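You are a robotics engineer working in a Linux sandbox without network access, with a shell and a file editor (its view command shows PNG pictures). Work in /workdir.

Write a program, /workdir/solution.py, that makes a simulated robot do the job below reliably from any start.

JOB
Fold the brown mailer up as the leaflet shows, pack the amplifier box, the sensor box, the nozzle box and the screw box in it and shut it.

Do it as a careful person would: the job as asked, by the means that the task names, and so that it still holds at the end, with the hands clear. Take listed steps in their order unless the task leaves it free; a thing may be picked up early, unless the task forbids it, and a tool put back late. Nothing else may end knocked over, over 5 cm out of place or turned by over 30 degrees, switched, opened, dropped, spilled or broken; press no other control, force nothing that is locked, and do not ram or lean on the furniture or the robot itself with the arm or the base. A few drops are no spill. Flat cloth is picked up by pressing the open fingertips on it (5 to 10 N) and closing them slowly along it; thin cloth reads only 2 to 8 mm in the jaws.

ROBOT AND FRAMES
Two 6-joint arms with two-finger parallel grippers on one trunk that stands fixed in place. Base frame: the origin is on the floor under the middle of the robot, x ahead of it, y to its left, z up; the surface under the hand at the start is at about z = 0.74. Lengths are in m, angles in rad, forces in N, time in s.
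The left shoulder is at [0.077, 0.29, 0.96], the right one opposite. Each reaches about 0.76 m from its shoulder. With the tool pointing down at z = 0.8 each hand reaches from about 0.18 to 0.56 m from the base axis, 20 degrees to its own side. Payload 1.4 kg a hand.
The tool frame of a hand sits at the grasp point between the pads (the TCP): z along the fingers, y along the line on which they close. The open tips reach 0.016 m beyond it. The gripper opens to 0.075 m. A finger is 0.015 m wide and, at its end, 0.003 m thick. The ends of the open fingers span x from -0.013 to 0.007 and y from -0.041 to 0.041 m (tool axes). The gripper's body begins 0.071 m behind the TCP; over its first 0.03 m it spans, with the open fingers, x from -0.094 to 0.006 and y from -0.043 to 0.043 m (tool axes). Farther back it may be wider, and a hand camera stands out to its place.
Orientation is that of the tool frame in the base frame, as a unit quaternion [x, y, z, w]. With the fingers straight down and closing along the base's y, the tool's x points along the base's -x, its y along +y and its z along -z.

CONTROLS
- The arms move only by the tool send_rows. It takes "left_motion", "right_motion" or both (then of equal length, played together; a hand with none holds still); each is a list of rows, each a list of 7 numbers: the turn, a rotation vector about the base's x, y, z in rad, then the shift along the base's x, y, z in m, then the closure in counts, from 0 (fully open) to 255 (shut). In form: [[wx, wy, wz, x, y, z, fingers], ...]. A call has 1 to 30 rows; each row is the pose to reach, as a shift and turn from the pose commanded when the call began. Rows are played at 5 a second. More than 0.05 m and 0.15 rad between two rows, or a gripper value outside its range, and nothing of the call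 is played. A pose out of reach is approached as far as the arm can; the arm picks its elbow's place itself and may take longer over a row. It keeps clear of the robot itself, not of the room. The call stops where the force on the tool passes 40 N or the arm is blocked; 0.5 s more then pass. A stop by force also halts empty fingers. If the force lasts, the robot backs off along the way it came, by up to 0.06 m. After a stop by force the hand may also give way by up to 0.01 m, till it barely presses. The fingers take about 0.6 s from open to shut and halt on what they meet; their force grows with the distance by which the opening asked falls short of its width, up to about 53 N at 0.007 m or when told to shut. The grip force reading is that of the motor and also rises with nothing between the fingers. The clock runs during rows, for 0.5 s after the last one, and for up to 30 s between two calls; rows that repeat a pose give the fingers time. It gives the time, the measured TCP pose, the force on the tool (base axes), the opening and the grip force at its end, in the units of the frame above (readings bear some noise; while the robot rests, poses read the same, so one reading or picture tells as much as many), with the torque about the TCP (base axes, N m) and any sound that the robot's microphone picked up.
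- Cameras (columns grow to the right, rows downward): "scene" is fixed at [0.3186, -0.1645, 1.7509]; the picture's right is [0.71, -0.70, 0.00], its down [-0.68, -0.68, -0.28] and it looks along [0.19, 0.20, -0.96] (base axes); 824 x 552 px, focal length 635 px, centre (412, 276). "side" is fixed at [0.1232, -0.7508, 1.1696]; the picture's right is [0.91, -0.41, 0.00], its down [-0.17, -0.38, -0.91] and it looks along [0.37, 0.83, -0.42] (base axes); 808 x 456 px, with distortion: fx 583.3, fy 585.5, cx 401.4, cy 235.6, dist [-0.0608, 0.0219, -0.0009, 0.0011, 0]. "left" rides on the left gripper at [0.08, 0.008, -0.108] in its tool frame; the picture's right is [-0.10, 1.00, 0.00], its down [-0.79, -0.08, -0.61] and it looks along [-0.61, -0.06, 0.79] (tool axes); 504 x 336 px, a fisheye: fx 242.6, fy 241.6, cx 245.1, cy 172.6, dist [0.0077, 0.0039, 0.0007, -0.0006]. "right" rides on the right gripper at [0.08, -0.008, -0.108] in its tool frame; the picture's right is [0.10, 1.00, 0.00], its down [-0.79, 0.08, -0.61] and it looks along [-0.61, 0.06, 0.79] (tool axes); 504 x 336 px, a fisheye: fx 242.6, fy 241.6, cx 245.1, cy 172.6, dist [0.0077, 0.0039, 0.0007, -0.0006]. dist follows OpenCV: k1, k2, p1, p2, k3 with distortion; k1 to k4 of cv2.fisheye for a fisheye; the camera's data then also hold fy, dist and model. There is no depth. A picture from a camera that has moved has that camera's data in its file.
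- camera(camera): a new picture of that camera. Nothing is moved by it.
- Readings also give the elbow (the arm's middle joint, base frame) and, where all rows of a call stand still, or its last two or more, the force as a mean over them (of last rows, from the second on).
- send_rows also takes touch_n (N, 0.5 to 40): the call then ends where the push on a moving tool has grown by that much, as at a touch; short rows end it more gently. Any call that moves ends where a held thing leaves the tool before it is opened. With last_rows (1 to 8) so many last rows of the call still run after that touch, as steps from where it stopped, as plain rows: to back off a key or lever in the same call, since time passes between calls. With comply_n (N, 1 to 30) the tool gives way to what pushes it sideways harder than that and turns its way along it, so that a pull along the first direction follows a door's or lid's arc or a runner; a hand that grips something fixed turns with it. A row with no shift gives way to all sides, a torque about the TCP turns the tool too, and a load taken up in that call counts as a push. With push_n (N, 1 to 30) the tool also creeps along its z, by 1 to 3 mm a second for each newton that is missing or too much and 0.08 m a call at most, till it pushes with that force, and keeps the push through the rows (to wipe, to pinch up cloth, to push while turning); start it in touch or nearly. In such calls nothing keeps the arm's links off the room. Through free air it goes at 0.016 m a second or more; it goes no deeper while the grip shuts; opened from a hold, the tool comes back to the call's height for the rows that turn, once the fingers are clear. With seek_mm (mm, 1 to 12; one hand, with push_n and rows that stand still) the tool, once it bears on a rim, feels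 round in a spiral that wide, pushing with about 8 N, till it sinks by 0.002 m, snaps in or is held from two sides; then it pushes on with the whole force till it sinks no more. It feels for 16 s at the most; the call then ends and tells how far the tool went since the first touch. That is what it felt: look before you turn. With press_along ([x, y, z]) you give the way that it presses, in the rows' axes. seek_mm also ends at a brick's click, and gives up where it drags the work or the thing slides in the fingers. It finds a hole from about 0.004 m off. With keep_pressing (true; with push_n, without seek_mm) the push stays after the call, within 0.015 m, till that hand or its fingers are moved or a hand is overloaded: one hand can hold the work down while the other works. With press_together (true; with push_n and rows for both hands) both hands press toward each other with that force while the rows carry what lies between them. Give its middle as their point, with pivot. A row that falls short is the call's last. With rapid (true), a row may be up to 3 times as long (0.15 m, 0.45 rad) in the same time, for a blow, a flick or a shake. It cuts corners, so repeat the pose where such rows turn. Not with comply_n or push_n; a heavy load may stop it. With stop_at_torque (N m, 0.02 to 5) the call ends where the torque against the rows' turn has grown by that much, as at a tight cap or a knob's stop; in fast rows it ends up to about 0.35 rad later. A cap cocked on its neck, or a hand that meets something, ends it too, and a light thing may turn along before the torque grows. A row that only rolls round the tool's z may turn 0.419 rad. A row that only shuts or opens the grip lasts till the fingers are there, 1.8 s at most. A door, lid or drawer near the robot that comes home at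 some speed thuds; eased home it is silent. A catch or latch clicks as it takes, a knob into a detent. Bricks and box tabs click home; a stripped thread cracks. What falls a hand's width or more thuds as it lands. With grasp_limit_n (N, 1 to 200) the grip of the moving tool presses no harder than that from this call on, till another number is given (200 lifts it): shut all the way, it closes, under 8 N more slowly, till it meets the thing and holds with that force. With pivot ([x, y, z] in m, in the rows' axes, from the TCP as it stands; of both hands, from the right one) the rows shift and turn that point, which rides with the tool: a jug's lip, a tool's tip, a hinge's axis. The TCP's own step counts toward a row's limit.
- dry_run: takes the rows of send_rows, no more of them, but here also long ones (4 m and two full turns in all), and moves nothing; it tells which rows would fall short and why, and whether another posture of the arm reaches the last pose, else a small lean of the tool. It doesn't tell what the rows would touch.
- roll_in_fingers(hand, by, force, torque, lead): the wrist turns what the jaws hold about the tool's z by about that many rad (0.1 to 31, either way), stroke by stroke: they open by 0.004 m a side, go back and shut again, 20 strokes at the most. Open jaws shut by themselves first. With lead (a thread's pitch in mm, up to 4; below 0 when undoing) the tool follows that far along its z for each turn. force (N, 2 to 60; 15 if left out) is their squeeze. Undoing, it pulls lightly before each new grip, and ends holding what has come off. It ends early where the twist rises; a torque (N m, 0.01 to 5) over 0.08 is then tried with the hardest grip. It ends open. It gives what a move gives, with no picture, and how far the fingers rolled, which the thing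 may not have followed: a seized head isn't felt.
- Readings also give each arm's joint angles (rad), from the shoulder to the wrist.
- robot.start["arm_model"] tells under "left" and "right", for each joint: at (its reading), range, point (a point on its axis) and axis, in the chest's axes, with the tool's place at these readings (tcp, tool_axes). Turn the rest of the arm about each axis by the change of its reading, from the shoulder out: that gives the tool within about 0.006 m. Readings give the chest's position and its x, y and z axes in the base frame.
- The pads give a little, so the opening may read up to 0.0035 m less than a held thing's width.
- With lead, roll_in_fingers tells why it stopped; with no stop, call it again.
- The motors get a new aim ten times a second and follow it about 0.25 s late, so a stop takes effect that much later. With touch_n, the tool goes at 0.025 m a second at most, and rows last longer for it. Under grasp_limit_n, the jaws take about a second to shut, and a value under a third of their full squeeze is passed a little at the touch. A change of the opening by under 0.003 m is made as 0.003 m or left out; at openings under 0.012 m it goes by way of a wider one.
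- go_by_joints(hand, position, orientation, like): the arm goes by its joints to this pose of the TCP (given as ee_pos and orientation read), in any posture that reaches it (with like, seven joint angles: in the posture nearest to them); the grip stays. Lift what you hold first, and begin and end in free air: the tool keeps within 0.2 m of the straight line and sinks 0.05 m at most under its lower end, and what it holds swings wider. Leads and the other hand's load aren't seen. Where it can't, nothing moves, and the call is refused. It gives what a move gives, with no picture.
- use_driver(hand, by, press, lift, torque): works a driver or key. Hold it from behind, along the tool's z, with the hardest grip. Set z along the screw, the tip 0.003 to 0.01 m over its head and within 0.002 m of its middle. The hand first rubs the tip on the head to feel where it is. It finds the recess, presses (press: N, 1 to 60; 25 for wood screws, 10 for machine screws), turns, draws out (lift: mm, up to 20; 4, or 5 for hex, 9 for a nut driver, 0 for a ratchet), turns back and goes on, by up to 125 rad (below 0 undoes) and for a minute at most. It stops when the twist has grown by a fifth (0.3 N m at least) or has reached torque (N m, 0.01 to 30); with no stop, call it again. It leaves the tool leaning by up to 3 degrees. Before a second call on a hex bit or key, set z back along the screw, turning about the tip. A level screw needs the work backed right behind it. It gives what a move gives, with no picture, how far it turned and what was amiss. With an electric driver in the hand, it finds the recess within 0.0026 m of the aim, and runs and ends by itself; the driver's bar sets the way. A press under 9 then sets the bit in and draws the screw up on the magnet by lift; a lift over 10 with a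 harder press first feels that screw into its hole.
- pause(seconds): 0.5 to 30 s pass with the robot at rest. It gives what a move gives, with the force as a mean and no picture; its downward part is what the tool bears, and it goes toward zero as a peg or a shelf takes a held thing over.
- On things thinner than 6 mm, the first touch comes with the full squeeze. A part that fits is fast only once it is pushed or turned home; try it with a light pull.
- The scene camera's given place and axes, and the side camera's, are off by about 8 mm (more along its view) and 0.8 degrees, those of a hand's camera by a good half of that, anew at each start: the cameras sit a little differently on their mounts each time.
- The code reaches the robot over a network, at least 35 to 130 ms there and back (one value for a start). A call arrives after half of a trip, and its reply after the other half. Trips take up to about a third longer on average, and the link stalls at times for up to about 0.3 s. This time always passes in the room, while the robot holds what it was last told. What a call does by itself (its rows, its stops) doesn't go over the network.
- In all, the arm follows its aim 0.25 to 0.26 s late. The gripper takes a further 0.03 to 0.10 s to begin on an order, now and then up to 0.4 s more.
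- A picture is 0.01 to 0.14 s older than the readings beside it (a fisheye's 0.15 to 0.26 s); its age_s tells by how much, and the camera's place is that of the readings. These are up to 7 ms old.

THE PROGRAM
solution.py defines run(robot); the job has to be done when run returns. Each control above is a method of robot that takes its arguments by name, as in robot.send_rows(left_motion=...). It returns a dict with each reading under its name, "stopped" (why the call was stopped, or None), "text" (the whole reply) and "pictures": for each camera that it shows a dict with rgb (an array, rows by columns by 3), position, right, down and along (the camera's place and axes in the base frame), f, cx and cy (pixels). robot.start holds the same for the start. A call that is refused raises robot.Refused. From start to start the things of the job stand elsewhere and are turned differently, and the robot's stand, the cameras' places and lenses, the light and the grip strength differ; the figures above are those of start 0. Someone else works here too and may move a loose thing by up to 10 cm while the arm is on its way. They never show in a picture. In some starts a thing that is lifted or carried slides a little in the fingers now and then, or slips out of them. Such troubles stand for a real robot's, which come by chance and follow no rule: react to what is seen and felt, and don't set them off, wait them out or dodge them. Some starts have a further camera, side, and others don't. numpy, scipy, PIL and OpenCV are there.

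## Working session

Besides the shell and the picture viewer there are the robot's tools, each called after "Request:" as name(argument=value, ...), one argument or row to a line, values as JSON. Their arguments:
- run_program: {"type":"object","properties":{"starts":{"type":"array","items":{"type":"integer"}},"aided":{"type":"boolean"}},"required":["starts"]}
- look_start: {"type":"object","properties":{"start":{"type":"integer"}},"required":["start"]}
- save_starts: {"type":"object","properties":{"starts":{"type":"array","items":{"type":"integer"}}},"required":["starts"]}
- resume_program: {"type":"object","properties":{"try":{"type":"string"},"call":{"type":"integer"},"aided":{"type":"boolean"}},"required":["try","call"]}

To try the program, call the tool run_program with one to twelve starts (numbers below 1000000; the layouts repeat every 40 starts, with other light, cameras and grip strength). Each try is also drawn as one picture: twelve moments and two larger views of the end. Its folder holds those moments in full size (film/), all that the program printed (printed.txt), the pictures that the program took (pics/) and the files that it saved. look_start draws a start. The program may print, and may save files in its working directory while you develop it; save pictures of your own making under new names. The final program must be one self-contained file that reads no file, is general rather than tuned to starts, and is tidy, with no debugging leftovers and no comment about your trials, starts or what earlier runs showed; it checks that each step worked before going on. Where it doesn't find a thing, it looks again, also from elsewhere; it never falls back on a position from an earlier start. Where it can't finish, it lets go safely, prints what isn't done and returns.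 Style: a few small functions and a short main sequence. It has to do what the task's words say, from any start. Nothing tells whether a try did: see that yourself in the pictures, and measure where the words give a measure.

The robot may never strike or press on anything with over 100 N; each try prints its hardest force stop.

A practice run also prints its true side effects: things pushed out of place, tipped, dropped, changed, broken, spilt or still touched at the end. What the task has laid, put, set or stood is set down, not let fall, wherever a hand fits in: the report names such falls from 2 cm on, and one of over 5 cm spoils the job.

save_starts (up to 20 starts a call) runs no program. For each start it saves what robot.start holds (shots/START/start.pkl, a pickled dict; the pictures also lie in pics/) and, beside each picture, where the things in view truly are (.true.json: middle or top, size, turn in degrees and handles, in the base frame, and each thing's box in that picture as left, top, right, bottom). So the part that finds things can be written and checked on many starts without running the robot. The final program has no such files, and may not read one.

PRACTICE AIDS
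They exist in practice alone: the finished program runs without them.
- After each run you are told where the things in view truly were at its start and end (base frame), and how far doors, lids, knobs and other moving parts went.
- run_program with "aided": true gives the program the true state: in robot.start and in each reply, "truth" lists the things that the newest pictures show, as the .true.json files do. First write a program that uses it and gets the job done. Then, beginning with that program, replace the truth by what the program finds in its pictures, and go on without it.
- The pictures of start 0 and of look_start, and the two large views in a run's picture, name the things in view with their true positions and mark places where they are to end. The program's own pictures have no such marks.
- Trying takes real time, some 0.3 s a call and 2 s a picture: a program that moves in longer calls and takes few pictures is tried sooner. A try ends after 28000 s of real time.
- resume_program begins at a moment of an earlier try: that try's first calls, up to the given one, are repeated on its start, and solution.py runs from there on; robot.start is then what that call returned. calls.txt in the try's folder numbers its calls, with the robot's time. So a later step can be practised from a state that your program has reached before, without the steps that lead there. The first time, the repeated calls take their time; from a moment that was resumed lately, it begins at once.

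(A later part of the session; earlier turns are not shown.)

Request:
run_program(
  starts=[28,27,40,41,44,45,48,52,54,59,60,61],
  aided=true,
)

```text
start 28: the program ran to its end; ended at 1241 s after 477 calls; force stops 0; side effects: none; picture: runs/116_start28/film.png
truly, at the start (base frame, m): brown mailer middle [0.319, -0.032, 0.741], turned -62.0 degrees; amplifier box middle [0.336, 0.305, 0.749], turned 147.0 degrees; brown mailer inside top [0.322, -0.03, 0.743], turned -62.0 degrees; sensor box middle [0.576, 0.179, 0.749], turned 153.0 degrees; nozzle box middle [0.569, -0.157, 0.749], turned 106.0 degrees; screw box middle [0.519, -0.302, 0.749], turned -109.0 degrees; brown mailer left back ear middle [0.338, 0.107, 0.741], turned to 0.0 degrees (shut 90.0, open 0.0); brown mailer left outer wall middle [0.261, 0.077, 0.741], turned to -0.0 degrees (shut 90.0, open 0.0); brown mailer left wall top middle [0.246, 0.105, 0.741], turned to 0.0 degrees (shut 90.0, open 0.0); brown mailer left inner wall middle [0.231, 0.133, 0.741], turned to 0.0 degrees (shut 90.0, open 0.0); brown mailer left lid wing middle [0.416, 0.137, 0.741], turned to 0.0 degrees (shut 90.0, open 0.0); brown mailer back wall middle [0.392, 0.007, 0.741], turned to -0.0 degrees (shut 90.0, open 0.0); brown mailer left front ear middle [0.193, 0.031, 0.741], turned to -0.0 degrees (shut 90.0, open 0.0); brown mailer lid middle [0.464, 0.046, 0.741], turned to -0.0 degrees (shut 90.0, open 0.0); brown mailer front wall middle [0.246, -0.07, 0.741], turned to 0.0 degrees (shut 90.0, open 0.0); brown mailer right front ear middle [0.3, -0.17, 0.741], turned to -0.0 degrees (shut 90.0, open 0.0)
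truly, at the end (base frame, m): brown mailer middle [0.393, -0.013, 0.741], turned -87.0 degrees; blue t-shirt middle [0.428, -0.652, 0.73], its own corners (two of the hem, then the upper outer ends) [[0.505, -0.468, 0.722], [0.577, -0.543, 0.722], [0.404, -0.652, 0.733], [0.458, -0.668, 0.729]], the middle of its top edge [0.634, -0.765, 0.732], 29% lying open
truly, parts that move: brown mailer left back ear turns from 90 (shut) to 0 (open) degrees: 0 at the start, -78.8 to 144.1 on the way, 89.5 at the end; brown mailer left outer wall turns from 90 (shut) to 0 (open) degrees: -0 at the start, -0 to 90 on the way, 89.5 at the end; brown mailer left wall top turns from 90 (shut) to 0 (open) degrees: 0 at the start, 0 to 97.7 on the way, 89.2 at the end; brown mailer left inner wall turns from 90 (shut) to 0 (open) degrees: 0 at the start, 0 to 110.4 on the way, 90.1 at the end; brown mailer left lid wing turns from 90 (shut) to 0 (open) degrees: 0 at the start, 0 to 172 on the way, 92.7 at the end; brown mailer back wall turns from 90 (shut) to 0 (open) degrees: -0 at the start, -0 to 162.5 on the way, 91.2 at the end; brown mailer left front ear turns from 90 (shut) to 0 (open) degrees: -0 at the start, -76.9 to 156 on the way, 89.5 at the end; brown mailer lid turns from 90 (shut) to 0 (open) degrees: -0 at the start, -51 to 91.3 on the way, 91 at the end
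END [477] SEE-left q0.99 [393.4 -14. ] 3.0 err [ 0.4 -1. ] -0.0 F=90/89 B=92/91 lid=90/91 flap=90/89 amp(5,57,12,-2,t0) sen(26,5,12,86,t0) noz(-3,-50,12,1,t0) scr(-21,-3,12,-90,t0)
real 2027 troubles []

start 27: the program ran to its end; ended at 1458 s after 507 calls; force stops 0; side effects: none; picture: runs/116_start27/film.png
truly, at the start (base frame, m): brown mailer middle [0.477, 0.019, 0.741], turned -61.0 degrees; amplifier box middle [0.413, 0.308, 0.749], turned -62.0 degrees; brown mailer inside top [0.48, 0.02, 0.743], turned -61.0 degrees; sensor box middle [0.552, 0.323, 0.749], turned 78.0 degrees; nozzle box middle [0.415, -0.191, 0.749], turned -121.0 degrees; screw box middle [0.677, -0.156, 0.749], turned 119.0 degrees; brown mailer left inner wall middle [0.386, 0.182, 0.741], turned to 0.0 degrees (shut 90.0, open 0.0); brown mailer left wall top middle [0.402, 0.154, 0.741], turned to 0.0 degrees (shut 90.0, open 0.0); brown mailer front wall middle [0.404, -0.021, 0.741], turned to 0.0 degrees (shut 90.0, open 0.0); brown mailer left outer wall middle [0.417, 0.126, 0.741], turned to -0.0 degrees (shut 90.0, open 0.0); brown mailer left front ear middle [0.35, 0.078, 0.741], turned to -0.0 degrees (shut 90.0, open 0.0); brown mailer left back ear middle [0.493, 0.157, 0.741], turned to 0.0 degrees (shut 90.0, open 0.0); brown mailer right front ear middle [0.46, -0.12, 0.741], turned to -0.0 degrees (shut 90.0, open 0.0); brown mailer left lid wing middle [0.571, 0.189, 0.741], turned to 0.0 degrees (shut 90.0, open 0.0); brown mailer right outer wall middle [0.536, -0.089, 0.741], turned to -0.0 degrees (shut 90.0, open 0.0); brown mailer right wall top middle [0.552, -0.117, 0.741], turned to 0.0 degrees (shut 90.0, open 0.0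)
truly, at the end (base frame, m): brown mailer middle [0.411, -0.006, 0.741], turned -86.0 degrees
truly, parts that move: brown mailer left inner wall turns from 90 (shut) to 0 (open) degrees: 0 at the start, 0 to 110.5 on the way, 89 at the end; brown mailer left wall top turns from 90 (shut) to 0 (open) degrees: 0 at the start, 0 to 98.1 on the way, 90.3 at the end; brown mailer front wall turns from 90 (shut) to 0 (open) degrees: 0 at the start, 0 to 162.5 on the way, 89.2 at the end; brown mailer left outer wall turns from 90 (shut) to 0 (open) degrees: -0 at the start, -0 to 90 on the way, 89.5 at the end; brown mailer left front ear turns from 90 (shut) to 0 (open) degrees: -0 at the start, -77.7 to 151.4 on the way, 89.5 at the end; brown mailer left back ear turns from 90 (shut) to 0 (open) degrees: 0 at the start, -78.8 to 145.1 on the way, 89.5 at the end; brown mailer right front ear turns from 90 (shut) to 0 (open) degrees: -0 at the start, -77.7 to 151.2 on the way, 89.5 at the end; brown mailer left lid wing turns from 90 (shut) to 0 (open) degrees: 0 at the start, 0 to 172 on the way, 93.7 at the end
END [507] SEE-left q0.99 [409.   -7.8] 4.5 err [-2.  -1.8] 0.5 F=90/89 B=92/91 lid=90/91 flap=90/88 amp(6,54,12,-3,t0) sen(29,-5,12,89,t0) noz(3,-53,12,2,t0) scr(-14,-6,12,88,t0)
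real 2401 troubles ["move_box: Stopped('stopped in row 7 (right hand): the held thing left"]

start 40: the program ran to its end; ended at 1230 s after 482 calls; force stops 0; side effects: none; picture: runs/116_start40/film.png
truly, at the start (base frame, m): brown mailer middle [0.438, 0.002, 0.741], turned -85.0 degrees; amplifier box middle [0.579, 0.292, 0.749], turned 9.0 degrees; brown mailer inside top [0.442, 0.002, 0.743], turned -85.0 degrees; sensor box middle [0.473, 0.335, 0.749], turned 78.0 degrees; nozzle box middle [0.476, -0.351, 0.749], turned 4.0 degrees; screw box middle [0.606, -0.188, 0.749], turned -160.0 degrees; brown mailer right front ear middle [0.367, -0.119, 0.741], turned to -0.0 degrees (shut 90.0, open 0.0); brown mailer right outer wall middle [0.449, -0.12, 0.741], turned to -0.0 degrees (shut 90.0, open 0.0); brown mailer right wall top middle [0.452, -0.153, 0.741], turned to 0.0 degrees (shut 90.0, open 0.0); brown mailer front wall middle [0.355, -0.006, 0.741], turned to 0.0 degrees (shut 90.0, open 0.0); brown mailer right inner wall middle [0.455, -0.184, 0.741], turned to 0.0 degrees (shut 90.0, open 0.0); brown mailer right back ear middle [0.529, -0.104, 0.741], turned to 0.0 degrees (shut 90.0, open 0.0); brown mailer left front ear middle [0.346, 0.107, 0.741], turned to -0.0 degrees (shut 90.0, open 0.0); brown mailer back wall middle [0.52, 0.009, 0.741], turned to -0.0 degrees (shut 90.0, open 0.0); brown mailer left outer wall middle [0.426, 0.124, 0.741], turned to -0.0 degrees (shut 90.0, open 0.0); spare lead coupler middle [0.288, 0.798, 0.807], turned 0.0 degrees
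truly, at the end (base frame, m): spare lead coupler middle [0.288, 0.798, 0.807], turned 0.0 degrees
truly, parts that move: brown mailer right front ear turns from 90 (shut) to 0 (open) degrees: -0 at the start, -77.1 to 153.1 on the way, 89.5 at the end; brown mailer right outer wall turns from 90 (shut) to 0 (open) degrees: -0 at the start, -0 to 90.2 on the way, 89.6 at the end; brown mailer right wall top turns from 90 (shut) to 0 (open) degrees: 0 at the start, 0 to 83 on the way, 82.4 at the end; brown mailer front wall turns from 90 (shut) to 0 (open) degrees: 0 at the start, 0 to 162.3 on the way, 89.2 at the end; brown mailer right inner wall turns from 90 (shut) to 0 (open) degrees: 0 at the start, -0.1 to 111.5 on the way, 96.7 at the end; brown mailer right back ear turns from 90 (shut) to 0 (open) degrees: 0 at the start, -78.8 to 147.5 on the way, 89.5 at the end; brown mailer left front ear turns from 90 (shut) to 0 (open) degrees: -0 at the start, -77.1 to 155.3 on the way, 89.5 at the end; brown mailer back wall turns from 90 (shut) to 0 (open) degrees: -0 at the start, -0 to 162.6 on the way, 91.2 at the end
END [482] SEE-left q0.99 [403.4 -19.9] 4.4 err [-0.6 -4.9] 0.4 F=90/89 B=92/91 lid=90/91 flap=90/88 amp(2,56,12,0,t0) sen(27,4,12,85,t0) noz(4,-53,12,4,t0) scr(-20,-5,12,89,t0)
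real 2016 troubles ["roll_side: Failed('the inner wall does not go in')"]

start 41: the program ran to its end; ended at 1437 s after 547 calls; force stops 0; side effects: none; picture: runs/116_start41/film.png
truly, at the start (base frame, m): brown mailer middle [0.314, -0.049, 0.741], turned -89.0 degrees; amplifier box middle [0.558, 0.206, 0.749], turned -94.0 degrees; brown mailer inside top [0.318, -0.048, 0.743], turned -89.0 degrees; sensor box middle [0.303, 0.308, 0.749], turned 148.0 degrees; nozzle box middle [0.477, -0.258, 0.749], turned 46.0 degrees; screw box middle [0.574, -0.268, 0.749], turned 103.0 degrees; brown mailer left inner wall middle [0.31, 0.138, 0.741], turned to 0.0 degrees (shut 90.0, open 0.0); brown mailer left wall top middle [0.311, 0.106, 0.741], turned to 0.0 degrees (shut 90.0, open 0.0); brown mailer right wall top middle [0.318, -0.203, 0.741], turned to 0.0 degrees (shut 90.0, open 0.0); brown mailer right outer wall middle [0.317, -0.171, 0.741], turned to -0.0 degrees (shut 90.0, open 0.0); brown mailer right inner wall middle [0.318, -0.235, 0.741], turned to 0.0 degrees (shut 90.0, open 0.0); brown mailer left outer wall middle [0.311, 0.074, 0.741], turned to -0.0 degrees (shut 90.0, open 0.0); brown mailer right back ear middle [0.398, -0.16, 0.741], turned to 0.0 degrees (shut 90.0, open 0.0); brown mailer left front ear middle [0.23, 0.063, 0.741], turned to -0.0 degrees (shut 90.0, open 0.0); brown mailer left back ear middle [0.393, 0.067, 0.741], turned to 0.0 degrees (shut 90.0, open 0.0); brown mailer right front ear middle [0.235, -0.164, 0.741], turned to -0.0 degrees (shut 90.0, open 0.0)
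truly, at the end (base frame, m): brown mailer middle [0.359, -0.012, 0.741], turned -84.0 degrees; amplifier box middle [0.346, 0.05, 0.752], turned 10.0 degrees; sensor box middle [0.374, 0.004, 0.752], turned 99.0 degrees; screw box middle [0.34, -0.014, 0.752], turned 100.0 degrees; spare lead coupler middle [0.188, 0.748, 0.807], turned 0.0 degrees; spare lead plug middle [0.003, 0.766, 0.816], turned 0.0 degrees; spare lead plug middle [-0.037, 0.748, 0.816], turned 0.0 degrees; blue t-shirt middle [0.428, -0.702, 0.73], its own corners (two of the hem, then the upper outer ends) [[0.505, -0.518, 0.722], [0.577, -0.593, 0.722], [0.404, -0.702, 0.733], [0.458, -0.718, 0.729]], the middle of its top edge [0.634, -0.815, 0.732], 29% lying open
truly, parts that move: brown mailer left inner wall turns from 90 (shut) to 0 (open) degrees: 0 at the start, 0 to 108.6 on the way, 89.7 at the end; brown mailer left wall top turns from 90 (shut) to 0 (open) degrees: 0 at the start, -0.1 to 98.2 on the way, 89.6 at the end; brown mailer right wall top turns from 90 (shut) to 0 (open) degrees: 0 at the start, -0.1 to 98.1 on the way, 92.5 at the end; brown mailer right outer wall turns from 90 (shut) to 0 (open) degrees: -0 at the start, -0 to 90.3 on the way, 89.5 at the end; brown mailer right inner wall turns from 90 (shut) to 0 (open) degrees: 0 at the start, 0 to 110.8 on the way, 86.7 at the end; brown mailer left outer wall turns from 90 (shut) to 0 (open) degrees: -0 at the start, -0 to 89.9 on the way, 89.5 at the end; brown mailer right back ear turns from 90 (shut) to 0 (open) degrees: 0 at the start, -78 to 144.1 on the way, 89.5 at the end; brown mailer left front ear turns from 90 (shut) to 0 (open) degrees: -0 at the start, -76.2 to 154.1 on the way, 89.5 at the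 end
FAILED 8 Failed('it does not stay folded')
real 2296 troubles ["shut_lid: Failed('the card does not give way')", "shut_lid: Failed('the card does not give way')", "shut_lid: Failed('the card does not give way')"]

start 44: the program ran to its end; ended at 1363 s after 495 calls; force stops 2, the hardest at 40 N; side effects: none; picture: runs/116_start44/film.png
truly, at the start (base frame, m): brown mailer middle [0.409, 0.091, 0.741], turned -74.0 degrees; amplifier box middle [0.44, 0.39, 0.749], turned -56.0 degrees; brown mailer inside top [0.413, 0.092, 0.743], turned -74.0 degrees; sensor box middle [0.287, 0.252, 0.749], turned -76.0 degrees; nozzle box middle [0.383, -0.324, 0.749], turned -42.0 degrees; screw box middle [0.398, -0.254, 0.749], turned 8.0 degrees; brown mailer right front ear middle [0.362, -0.041, 0.741], turned to -0.0 degrees (shut 90.0, open 0.0); brown mailer right wall top middle [0.451, -0.058, 0.741], turned to 0.0 degrees (shut 90.0, open 0.0); brown mailer right inner wall middle [0.46, -0.089, 0.741], turned to 0.0 degrees (shut 90.0, open 0.0); brown mailer right outer wall middle [0.443, -0.027, 0.741], turned to -0.0 degrees (shut 90.0, open 0.0); brown mailer left front ear middle [0.3, 0.178, 0.741], turned to -0.0 degrees (shut 90.0, open 0.0); brown mailer front wall middle [0.33, 0.069, 0.741], turned to 0.0 degrees (shut 90.0, open 0.0); brown mailer left outer wall middle [0.376, 0.209, 0.741], turned to -0.0 degrees (shut 90.0, open 0.0); brown mailer left wall top middle [0.367, 0.24, 0.741], turned to 0.0 degrees (shut 90.0, open 0.0); brown mailer left inner wall middle [0.359, 0.271, 0.741], turned to 0.0 degrees (shut 90.0, open 0.0); brown mailer right back ear middle [0.519, 0.004, 0.741], turned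 to 0.0 degrees (shut 90.0, open 0.0)
truly, at the end (base frame, m): brown mailer middle [0.396, -0.001, 0.741], turned -88.0 degrees; blue t-shirt middle [0.478, -0.602, 0.73], its own corners (two of the hem, then the upper outer ends) [[0.555, -0.418, 0.722], [0.627, -0.493, 0.722], [0.454, -0.602, 0.733], [0.508, -0.618, 0.729]], the middle of its top edge [0.684, -0.715, 0.732], 29% lying open
truly, parts that move: brown mailer right front ear turns from 90 (shut) to 0 (open) degrees: -0 at the start, -77.7 to 153.3 on the way, 89.5 at the end; brown mailer right wall top turns from 90 (shut) to 0 (open) degrees: 0 at the start, 0 to 98.3 on the way, 88.6 at the end; brown mailer right inner wall turns from 90 (shut) to 0 (open) degrees: 0 at the start, 0 to 112.2 on the way, 90.7 at the end; brown mailer right outer wall turns from 90 (shut) to 0 (open) degrees: -0 at the start, -0 to 90.4 on the way, 89.5 at the end; brown mailer left front ear turns from 90 (shut) to 0 (open) degrees: -0 at the start, -77.7 to 157.1 on the way, 89.5 at the end; brown mailer front wall turns from 90 (shut) to 0 (open) degrees: 0 at the start, 0 to 162.5 on the way, 89.2 at the end; brown mailer left outer wall turns from 90 (shut) to 0 (open) degrees: -0 at the start, -0 to 90 on the way, 89.5 at the end; brown mailer left wall top turns from 90 (shut) to 0 (open) degrees: 0 at the start, -0.1 to 98.4 on the way, 90.5 at the end
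END [495] SEE-left q0.99 [398.5  -4. ] 2.2 err [ 2.5 -3. ] 0.2 F=90/89 B=92/91 lid=90/91 flap=90/88 amp(-1,54,12,2,t0) sen(27,6,12,84,t0) noz(2,-54,12,3,t0) scr(-17,-3,12,89,t0)
real 2189 troubles ["stroke: Stopped('stopped in row 23 (right hand): the force on the t", "roll_side: Stopped('stopped in row 6 (left hand): the force on the too"]

start 45: the program ran to its end; ended at 9 s after 9 calls; force stops 0; side effects: none; picture: runs/116_start45/film.png
truly, at the start (base frame, m): brown mailer middle [0.441, 0.105, 0.741], turned -81.0 degrees; amplifier box middle [0.408, 0.383, 0.749], turned -136.0 degrees; brown mailer inside top [0.445, 0.106, 0.743], turned -81.0 degrees; sensor box middle [0.601, 0.347, 0.749], turned 151.0 degrees; nozzle box middle [0.371, -0.279, 0.749], turned 158.0 degrees; screw box middle [0.52, -0.232, 0.749], turned -37.0 degrees; brown mailer left front ear middle [0.343, 0.205, 0.741], turned to -0.0 degrees (shut 90.0, open 0.0); brown mailer front wall middle [0.359, 0.093, 0.741], turned to 0.0 degrees (shut 90.0, open 0.0); brown mailer right front ear middle [0.378, -0.019, 0.741], turned to -0.0 degrees (shut 90.0, open 0.0); brown mailer left outer wall middle [0.423, 0.227, 0.741], turned to -0.0 degrees (shut 90.0, open 0.0); brown mailer left wall top middle [0.418, 0.259, 0.741], turned to 0.0 degrees (shut 90.0, open 0.0); brown mailer left inner wall middle [0.413, 0.29, 0.741], turned to 0.0 degrees (shut 90.0, open 0.0); brown mailer right outer wall middle [0.46, -0.016, 0.741], turned to -0.0 degrees (shut 90.0, open 0.0); brown mailer right wall top middle [0.465, -0.048, 0.741], turned to 0.0 degrees (shut 90.0, open 0.0); brown mailer right inner wall middle [0.469, -0.079, 0.741], turned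 to 0.0 degrees (shut 90.0, open 0.0); brown mailer left back ear middle [0.505, 0.23, 0.741], turned to 0.0 degrees (shut 90.0, open 0.0)
truly, at the end (base frame, m): brown mailer middle [0.441, 0.105, 0.741], turned -81.0 degrees; amplifier box middle [0.408, 0.383, 0.749], turned -136.0 degrees; brown mailer inside top [0.445, 0.106, 0.743], turned -81.0 degrees; sensor box middle [0.601, 0.347, 0.749], turned 151.0 degrees; nozzle box middle [0.371, -0.279, 0.749], turned 158.0 degrees; screw box middle [0.52, -0.232, 0.749], turned -37.0 degrees; spare lead plug middle [0.063, 0.848, 0.816], turned 0.0 degrees; spare lead plug middle [0.103, 0.866, 0.816], turned 0.0 degrees; spare lead coupler middle [0.228, 0.866, 0.807], turned 0.0 degrees
truly, parts that move: brown mailer left front ear turns from 90 (shut) to 0 (open) degrees: -0 at the start, -0 to -0 on the way, -0 at the end; brown mailer front wall turns from 90 (shut) to 0 (open) degrees: 0 at the start, 0 to 0 on the way, 0 at the end; brown mailer right front ear turns from 90 (shut) to 0 (open) degrees: -0 at the start, -0 to -0 on the way, -0 at the end; brown mailer left outer wall turns from 90 (shut) to 0 (open) degrees: -0 at the start, -0 to -0 on the way, -0 at the end; brown mailer left wall top turns from 90 (shut) to 0 (open) degrees: 0 at the start, 0 to 0 on the way, 0 at the end; brown mailer left inner wall turns from 90 (shut) to 0 (open) degrees: 0 at the start, 0 to 0 on the way, 0 at the end; brown mailer right outer wall turns from 90 (shut) to 0 (open) degrees: -0 at the start, -0 to -0 on the way, -0 at the end; brown mailer right wall top turns from 90 (shut) to 0 (open) degrees: 0 at the start, 0 to 0 on the way, 0 at the end
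FAILED -1 Failed('the flat mailer was not found')
real 11 troubles []

start 48: the program ran to its end; ended at 1317 s after 501 calls; force stops 0; side effects: none; picture: runs/116_start48/film.png
truly, at the start (base frame, m): brown mailer middle [0.401, 0.007, 0.741], turned -88.0 degrees; amplifier box middle [0.462, 0.265, 0.749], turned 133.0 degrees; brown mailer inside top [0.405, 0.007, 0.743], turned -88.0 degrees; sensor box middle [0.324, 0.325, 0.749], turned 123.0 degrees; nozzle box middle [0.532, -0.334, 0.749], turned -128.0 degrees; screw box middle [0.513, -0.239, 0.749], turned -66.0 degrees; brown mailer left front ear middle [0.315, 0.118, 0.741], turned to -0.0 degrees (shut 90.0, open 0.0); brown mailer left outer wall middle [0.397, 0.13, 0.741], turned to -0.0 degrees (shut 90.0, open 0.0); brown mailer left wall top middle [0.396, 0.162, 0.741], turned to 0.0 degrees (shut 90.0, open 0.0); brown mailer front wall middle [0.318, 0.005, 0.741], turned to 0.0 degrees (shut 90.0, open 0.0); brown mailer left inner wall middle [0.395, 0.194, 0.741], turned to 0.0 degrees (shut 90.0, open 0.0); brown mailer right front ear middle [0.322, -0.109, 0.741], turned to -0.0 degrees (shut 90.0, open 0.0); brown mailer right outer wall middle [0.404, -0.115, 0.741], turned to -0.0 degrees (shut 90.0, open 0.0); brown mailer right wall top middle [0.405, -0.148, 0.741], turned to 0.0 degrees (shut 90.0, open 0.0); brown mailer left back ear middle [0.479, 0.123, 0.741], turned to 0.0 degrees (shut 90.0, open 0.0); brown mailer right inner wall middle [0.406, -0.179, 0.741], turned to 0.0 degrees (shut 90.0, open 0.0)
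truly, at the end (base frame, m): blue t-shirt middle [0.478, -0.602, 0.73], its own corners (two of the hem, then the upper outer ends) [[0.555, -0.418, 0.722], [0.627, -0.493, 0.722], [0.454, -0.602, 0.733], [0.508, -0.618, 0.729]], the middle of its top edge [0.684, -0.715, 0.732], 29% lying open
truly, parts that move: brown mailer left front ear turns from 90 (shut) to 0 (open) degrees: -0 at the start, -77.7 to 154.6 on the way, 89.5 at the end; brown mailer left outer wall turns from 90 (shut) to 0 (open) degrees: -0 at the start, -0 to 90 on the way, 89.5 at the end; brown mailer left wall top turns from 90 (shut) to 0 (open) degrees: 0 at the start, -0.1 to 97.7 on the way, 86.3 at the end; brown mailer front wall turns from 90 (shut) to 0 (open) degrees: 0 at the start, 0 to 162.5 on the way, 89.3 at the end; brown mailer left inner wall turns from 90 (shut) to 0 (open) degrees: 0 at the start, -0.1 to 110.5 on the way, 93 at the end; brown mailer right front ear turns from 90 (shut) to 0 (open) degrees: -0 at the start, -77.7 to 153.4 on the way, 89.5 at the end; brown mailer right outer wall turns from 90 (shut) to 0 (open) degrees: -0 at the start, -0 to 90 on the way, 89.5 at the end; brown mailer right wall top turns from 90 (shut) to 0 (open) degrees: 0 at the start, -0.1 to 98.2 on the way, 89.1 at the end
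END [501] SEE-left q0.99 [406.2  -7.8] 0.8 err [ 0.2 -3.8] -0.2 F=90/89 B=92/91 lid=90/91 flap=90/88 amp(9,52,12,-1,t0) sen(27,2,12,83,t0) noz(2,-53,12,2,t0) scr(-20,-5,12,89,t0)
real 2063 troubles ["fold_wing: Failed('the wing was not between the fingers')"]

start 52: the program ran to its end; ended at 1219 s after 459 calls; force stops 1, the hardest at 40 N; side effects: none; picture: runs/116_start52/film.png
truly, at the start (base frame, m): brown mailer middle [0.47, -0.081, 0.741], turned -91.0 degrees; amplifier box middle [0.67, 0.249, 0.749], turned 129.0 degrees; brown mailer inside top [0.474, -0.081, 0.743], turned -91.0 degrees; sensor box middle [0.545, 0.181, 0.749], turned 45.0 degrees; nozzle box middle [0.638, -0.267, 0.749], turned -49.0 degrees; screw box middle [0.495, -0.417, 0.749], turned -109.0 degrees; brown mailer right front ear middle [0.386, -0.193, 0.741], turned to -0.0 degrees (shut 90.0, open 0.0); brown mailer right outer wall middle [0.467, -0.203, 0.741], turned to -0.0 degrees (shut 90.0, open 0.0); brown mailer right wall top middle [0.466, -0.236, 0.741], turned to 0.0 degrees (shut 90.0, open 0.0); brown mailer right inner wall middle [0.466, -0.268, 0.741], turned to 0.0 degrees (shut 90.0, open 0.0); brown mailer front wall middle [0.387, -0.079, 0.741], turned to 0.0 degrees (shut 90.0, open 0.0); brown mailer right back ear middle [0.549, -0.196, 0.741], turned to 0.0 degrees (shut 90.0, open 0.0); brown mailer back wall middle [0.553, -0.083, 0.741], turned to -0.0 degrees (shut 90.0, open 0.0); brown mailer left front ear middle [0.39, 0.034, 0.741], turned to -0.0 degrees (shut 90.0, open 0.0); spare lead coupler middle [0.288, 0.698, 0.807], turned 0.0 degrees; brown mailer right lid wing middle [0.633, -0.188, 0.741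], turned to 0.0 degrees (shut 90.0, open 0.0)
truly, at the end (base frame, m): spare lead coupler middle [0.288, 0.698, 0.807], turned 0.0 degrees
truly, parts that move: brown mailer right front ear turns from 90 (shut) to 0 (open) degrees: -0 at the start, -77.5 to 150.8 on the way, 89.5 at the end; brown mailer right outer wall turns from 90 (shut) to 0 (open) degrees: -0 at the start, -0 to 90.3 on the way, 89.5 at the end; brown mailer right wall top turns from 90 (shut) to 0 (open) degrees: 0 at the start, 0 to 98.2 on the way, 88.5 at the end; brown mailer right inner wall turns from 90 (shut) to 0 (open) degrees: 0 at the start, -0.1 to 110.2 on the way, 90.7 at the end; brown mailer front wall turns from 90 (shut) to 0 (open) degrees: 0 at the start, 0 to 162.4 on the way, 89.3 at the end; brown mailer right back ear turns from 90 (shut) to 0 (open) degrees: 0 at the start, -78.8 to 145.5 on the way, 89.5 at the end; brown mailer back wall turns from 90 (shut) to 0 (open) degrees: -0 at the start, -0 to 162.7 on the way, 91.2 at the end; brown mailer left front ear turns from 90 (shut) to 0 (open) degrees: -0 at the start, -77.5 to 155 on the way, 89.5 at the end
END [459] SEE-left q0.99 [408.6 -14.8] 3.8 err [ 0.6 -2.8] -0.2 F=90/89 B=92/91 lid=90/91 flap=90/88 amp(8,53,12,-1,t0) sen(28,2,12,86,t0) noz(1,-54,12,2,t0) scr(-18,-4,12,89,t0)
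real 1999 troubles ["stroke: Stopped('stopped in row 30 (right hand): the force on the t"]

start 54: the program ran to its end; ended at 1358 s after 497 calls; force stops 0; side effects: none; picture: runs/116_start54/film.png
truly, at the start (base frame, m): brown mailer middle [0.387, 0.132, 0.741], turned -103.0 degrees; amplifier box middle [0.319, 0.388, 0.749], turned 3.0 degrees; brown mailer inside top [0.391, 0.131, 0.743], turned -103.0 degrees; sensor box middle [0.567, 0.323, 0.749], turned -44.0 degrees; nozzle box middle [0.463, -0.136, 0.749], turned -134.0 degrees; screw box middle [0.512, -0.271, 0.749], turned 173.0 degrees; brown mailer left front ear middle [0.334, 0.262, 0.741], turned to -0.0 degrees (shut 90.0, open 0.0); brown mailer front wall middle [0.306, 0.151, 0.741], turned to 0.0 degrees (shut 90.0, open 0.0); brown mailer left outer wall middle [0.415, 0.251, 0.741], turned to -0.0 degrees (shut 90.0, open 0.0); brown mailer left wall top middle [0.422, 0.283, 0.741], turned to 0.0 degrees (shut 90.0, open 0.0); brown mailer left inner wall middle [0.43, 0.314, 0.741], turned to 0.0 degrees (shut 90.0, open 0.0); brown mailer left back ear middle [0.492, 0.224, 0.741], turned to 0.0 degrees (shut 90.0, open 0.0); brown mailer back wall middle [0.468, 0.113, 0.741], turned to -0.0 degrees (shut 90.0, open 0.0); brown mailer right front ear middle [0.281, 0.04, 0.741], turned to -0.0 degrees (shut 90.0, open 0.0); brown mailer right outer wall middle [0.359, 0.013, 0.741], turned to -0.0 degrees (shut 90.0, open 0.0); blue t-shirt middle [0.478, -0.552, 0.73], its own corners (two of the hem, then the upper outer ends) [[0.555, -0.368, 0.722], [0.627, -0.443, 0.722], [0.454, -0.552, 0.733], [0.508, -0.568, 0.729]], the middle of its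 top edge [0.684, -0.665, 0.732], 29% lying open
truly, at the end (base frame, m): brown mailer middle [0.404, -0.011, 0.741], turned -86.0 degrees; blue t-shirt middle [0.478, -0.552, 0.73], its own corners (two of the hem, then the upper outer ends) [[0.555, -0.368, 0.722], [0.627, -0.443, 0.722], [0.454, -0.552, 0.733], [0.508, -0.568, 0.729]], the middle of its top edge [0.684, -0.665, 0.732], 29% lying open
truly, parts that move: brown mailer left front ear turns from 90 (shut) to 0 (open) degrees: -0 at the start, -77.6 to 155 on the way, 89.5 at the end; brown mailer front wall turns from 90 (shut) to 0 (open) degrees: 0 at the start, 0 to 162.4 on the way, 89.3 at the end; brown mailer left outer wall turns from 90 (shut) to 0 (open) degrees: -0 at the start, -0 to 90 on the way, 89.5 at the end; brown mailer left wall top turns from 90 (shut) to 0 (open) degrees: 0 at the start, 0 to 98.1 on the way, 89.7 at the end; brown mailer left inner wall turns from 90 (shut) to 0 (open) degrees: 0 at the start, 0 to 110.3 on the way, 89.6 at the end; brown mailer left back ear turns from 90 (shut) to 0 (open) degrees: 0 at the start, -78.8 to 146.7 on the way, 89.5 at the end; brown mailer back wall turns from 90 (shut) to 0 (open) degrees: -0 at the start, -0 to 162.7 on the way, 91.1 at the end; brown mailer right front ear turns from 90 (shut) to 0 (open) degrees: -0 at the start, -77.6 to 151.2 on the way, 89.5 at the end
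END [497] SEE-left q0.99 [404.5 -14.2] 3.7 err [ 0.5 -3.2] -0.3 F=90/89 B=92/91 lid=90/91 flap=90/88 amp(7,54,12,-5,t0) sen(28,3,12,84,t0) noz(2,-52,12,1,t0) scr(-17,-3,12,89,t0)
real 2210 troubles ["move_box: Stopped('stopped in row 4 (left hand): the held thing left ", "move_box: Stopped('stopped in row 4 (right hand): the held thing left"]

start 59: the program ran to its end; ended at 1226 s after 462 calls; force stops 1, the hardest at 40 N; side effects: none; picture: runs/116_start59/film.png
truly, at the start (base frame, m): brown mailer middle [0.337, 0.063, 0.741], turned -82.0 degrees; amplifier box middle [0.294, 0.342, 0.749], turned 79.0 degrees; brown mailer inside top [0.341, 0.063, 0.743], turned -82.0 degrees; sensor box middle [0.483, 0.351, 0.749], turned -130.0 degrees; nozzle box middle [0.279, -0.256, 0.749], turned -103.0 degrees; screw box middle [0.354, -0.303, 0.749], turned 90.0 degrees; brown mailer right front ear middle [0.273, -0.062, 0.741], turned to -0.0 degrees (shut 90.0, open 0.0); brown mailer left outer wall middle [0.319, 0.184, 0.741], turned to -0.0 degrees (shut 90.0, open 0.0); brown mailer left front ear middle [0.24, 0.163, 0.741], turned to -0.0 degrees (shut 90.0, open 0.0); brown mailer left wall top middle [0.314, 0.216, 0.741], turned to 0.0 degrees (shut 90.0, open 0.0); brown mailer right outer wall middle [0.355, -0.059, 0.741], turned to -0.0 degrees (shut 90.0, open 0.0); brown mailer right wall top middle [0.36, -0.091, 0.741], turned to 0.0 degrees (shut 90.0, open 0.0); brown mailer left inner wall middle [0.31, 0.247, 0.741], turned to 0.0 degrees (shut 90.0, open 0.0); brown mailer right inner wall middle [0.364, -0.122, 0.741], turned to 0.0 degrees (shut 90.0, open 0.0); brown mailer front wall middle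 [0.255, 0.051, 0.741], turned to 0.0 degrees (shut 90.0, open 0.0); brown mailer left back ear middle [0.401, 0.187, 0.741], turned to 0.0 degrees (shut 90.0, open 0.0)
truly, at the end (base frame, m): blue t-shirt middle [0.428, -0.602, 0.73], its own corners (two of the hem, then the upper outer ends) [[0.505, -0.418, 0.722], [0.577, -0.493, 0.722], [0.404, -0.602, 0.733], [0.458, -0.618, 0.729]], the middle of its top edge [0.634, -0.715, 0.732], 29% lying open
truly, parts that move: brown mailer right front ear turns from 90 (shut) to 0 (open) degrees: -0 at the start, -71.9 to 152.9 on the way, 89.5 at the end; brown mailer left outer wall turns from 90 (shut) to 0 (open) degrees: -0 at the start, -0 to 90 on the way, 89.5 at the end; brown mailer left front ear turns from 90 (shut) to 0 (open) degrees: -0 at the start, -71.9 to 152.8 on the way, 89.5 at the end; brown mailer left wall top turns from 90 (shut) to 0 (open) degrees: 0 at the start, -0.1 to 97.8 on the way, 89.8 at the end; brown mailer right outer wall turns from 90 (shut) to 0 (open) degrees: -0 at the start, -0 to 90.3 on the way, 89.5 at the end; brown mailer right wall top turns from 90 (shut) to 0 (open) degrees: 0 at the start, -0.1 to 97.9 on the way, 89.2 at the end; brown mailer left inner wall turns from 90 (shut) to 0 (open) degrees: 0 at the start, 0 to 110.1 on the way, 89.5 at the end; brown mailer right inner wall turns from 90 (shut) to 0 (open) degrees: 0 at the start, 0 to 109.5 on the way, 90 at the end
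END [462] SEE-left q0.99 [400.  -16.7] 4.7 err [-1.  -4.7] -0.3 F=90/89 B=92/91 lid=90/91 flap=90/88 amp(4,54,12,-3,t0) sen(27,-2,12,89,t0) noz(1,-55,12,5,t0) scr(-19,-5,12,-90,t0)
real 1965 troubles ["stroke: Stopped('stopped in row 21 (right hand): the force on the t"]

start 60: the program ran to its end; ended at 1226 s after 469 calls; force stops 1, the hardest at 40 N; side effects: none; picture: runs/116_start60/film.png
truly, at the start (base frame, m): brown mailer middle [0.438, -0.037, 0.741], turned -87.0 degrees; amplifier box middle [0.559, 0.27, 0.749], turned 36.0 degrees; brown mailer inside top [0.442, -0.037, 0.743], turned -87.0 degrees; sensor box middle [0.543, 0.163, 0.749], turned -142.0 degrees; nozzle box middle [0.388, -0.352, 0.749], turned 159.0 degrees; screw box middle [0.63, -0.288, 0.749], turned -114.0 degrees; blue t-shirt middle [0.528, -0.652, 0.73], its own corners (two of the hem, then the upper outer ends) [[0.605, -0.468, 0.722], [0.677, -0.543, 0.722], [0.504, -0.652, 0.733], [0.558, -0.668, 0.729]], the middle of its top edge [0.734, -0.765, 0.732], 29% lying open; spare lead coupler middle [0.288, 0.798, 0.807], turned 0.0 degrees; brown mailer left inner wall middle [0.429, 0.149, 0.741], turned to 0.0 degrees (shut 90.0, open 0.0); brown mailer right inner wall middle [0.446, -0.224, 0.741], turned to 0.0 degrees (shut 90.0, open 0.0); spare lead coupler middle [0.228, 0.816, 0.807], turned 0.0 degrees; brown mailer left wall top middle [0.431, 0.118, 0.741], turned to 0.0 degrees (shut 90.0, open 0.0); brown mailer right wall top middle [0.445, -0.192, 0.741], turned to 0.0 degrees (shut 90.0, open 0.0); brown mailer left front ear middle [0.351, 0.073, 0.741], turned to -0.0 degrees (shut 90.0, open 0.0); spare lead plug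 middle [0.103, 0.816, 0.816], turned 0.0 degrees; brown mailer right front ear middle [0.361, -0.154, 0.741], turned to -0.0 degrees (shut 90.0, open 0.0)
truly, at the end (base frame, m): spare lead coupler middle [0.228, 0.816, 0.807], turned 0.0 degrees; spare lead coupler middle [0.288, 0.798, 0.807], turned 0.0 degrees
truly, parts that move: brown mailer left inner wall turns from 90 (shut) to 0 (open) degrees: 0 at the start, 0 to 110.6 on the way, 88.9 at the end; brown mailer right inner wall turns from 90 (shut) to 0 (open) degrees: 0 at the start, 0 to 110.3 on the way, 90.2 at the end; brown mailer left wall top turns from 90 (shut) to 0 (open) degrees: 0 at the start, 0 to 91.6 on the way, 90.4 at the end; brown mailer right wall top turns from 90 (shut) to 0 (open) degrees: 0 at the start, 0 to 95.9 on the way, 89 at the end; brown mailer left front ear turns from 90 (shut) to 0 (open) degrees: -0 at the start, -77.2 to 152 on the way, 89.5 at the end; brown mailer right front ear turns from 90 (shut) to 0 (open) degrees: -0 at the start, -77.2 to 152.1 on the way, 89.5 at the end; brown mailer left outer wall turns from 90 (shut) to 0 (open) degrees: -0 at the start, -0 to 90.3 on the way, 89.5 at the end; brown mailer left back ear turns from 90 (shut) to 0 (open) degrees: 0 at the start, -78.8 to 146.6 on the way, 89.5 at the end
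END [469] SEE-left q0.99 [399.9  -4.4] 3.7 err [-1.1 -1.4] -0.3 F=90/89 B=91/91 lid=90/91 flap=90/88 amp(3,55,12,1,t0) sen(26,3,12,84,t0) noz(4,-53,12,3,t0) scr(-18,-5,12,89,t0)
real 2026 troubles ["move_box: Failed('the box has been moved')"]

start 61: the program ran to its end; ended at 1148 s after 438 calls; force stops 0; side effects: none; picture: runs/116_start61/film.png
truly, at the start (base frame, m): brown mailer middle [0.337, -0.075, 0.741], turned -66.0 degrees; amplifier box middle [0.404, 0.157, 0.749], turned -117.0 degrees; brown mailer inside top [0.341, -0.073, 0.743], turned -66.0 degrees; sensor box middle [0.416, 0.265, 0.749], turned 11.0 degrees; nozzle box middle [0.368, -0.374, 0.749], turned 30.0 degrees; screw box middle [0.501, -0.408, 0.749], turned 174.0 degrees; brown mailer left outer wall middle [0.286, 0.037, 0.741], turned to -0.0 degrees (shut 90.0, open 0.0); brown mailer left wall top middle [0.273, 0.066, 0.741], turned to 0.0 degrees (shut 90.0, open 0.0); brown mailer left inner wall middle [0.26, 0.095, 0.741], turned to 0.0 degrees (shut 90.0, open 0.0); brown mailer left front ear middle [0.216, -0.005, 0.741], turned to -0.0 degrees (shut 90.0, open 0.0); brown mailer left back ear middle [0.364, 0.063, 0.741], turned to 0.0 degrees (shut 90.0, open 0.0); brown mailer front wall middle [0.262, -0.109, 0.741], turned to 0.0 degrees (shut 90.0, open 0.0); brown mailer right front ear middle [0.31, -0.212, 0.741], turned to -0.0 degrees (shut 90.0, open 0.0); brown mailer back wall middle [0.413, -0.04, 0.741], turned to -0.0 degrees (shut 90.0, open 0.0); brown mailer right outer wall middle [0.388, -0.186, 0.741], turned to -0.0 degrees (shut 90.0, open 0.0); brown mailer left lid wing middle [0.445, 0.088, 0.741], turned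 to 0.0 degrees (shut 90.0, open 0.0)
truly, at the end (base frame, m): brown mailer middle [0.393, -0.014, 0.741], turned -85.0 degrees; spare lead coupler middle [0.188, 0.698, 0.807], turned 0.0 degrees; spare lead coupler middle [0.128, 0.716, 0.807], turned 0.0 degrees; spare lead plug middle [0.003, 0.716, 0.816], turned 0.0 degrees; spare lead plug middle [-0.037, 0.698, 0.816], turned 0.0 degrees; blue t-shirt middle [0.428, -0.752, 0.73], its own corners (two of the hem, then the upper outer ends) [[0.505, -0.568, 0.722], [0.577, -0.643, 0.722], [0.404, -0.752, 0.733], [0.458, -0.768, 0.729]], the middle of its top edge [0.634, -0.865, 0.732], 29% lying open
truly, parts that move: brown mailer left outer wall turns from 90 (shut) to 0 (open) degrees: -0 at the start, -0 to 90.2 on the way, 89.5 at the end; brown mailer left wall top turns from 90 (shut) to 0 (open) degrees: 0 at the start, 0 to 97.8 on the way, 89.7 at the end; brown mailer left inner wall turns from 90 (shut) to 0 (open) degrees: 0 at the start, 0 to 110.7 on the way, 89.6 at the end; brown mailer left front ear turns from 90 (shut) to 0 (open) degrees: -0 at the start, -77.3 to 158 on the way, 89.5 at the end; brown mailer left back ear turns from 90 (shut) to 0 (open) degrees: 0 at the start, -78.8 to 146.8 on the way, 89.5 at the end; brown mailer front wall turns from 90 (shut) to 0 (open) degrees: 0 at the start, 0 to 162.3 on the way, 89.3 at the end; brown mailer right front ear turns from 90 (shut) to 0 (open) degrees: -0 at the start, -77.3 to 153.5 on the way, 89.5 at the end; brown mailer back wall turns from 90 (shut) to 0 (open) degrees: -0 at the start, -0.1 to 162.5 on the way, 91.1 at the end
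END [438] SEE-left q0.99 [392.9 -15.8] 4.7 err [-0.1 -1.8] -0.3 F=90/89 B=91/91 lid=90/91 flap=90/88 amp(-0,57,12,2,t0) sen(22,4,12,85,t0) noz(1,-54,12,3,t0) scr(-24,-7,12,-90,t0)
real 1840 troubles []
```

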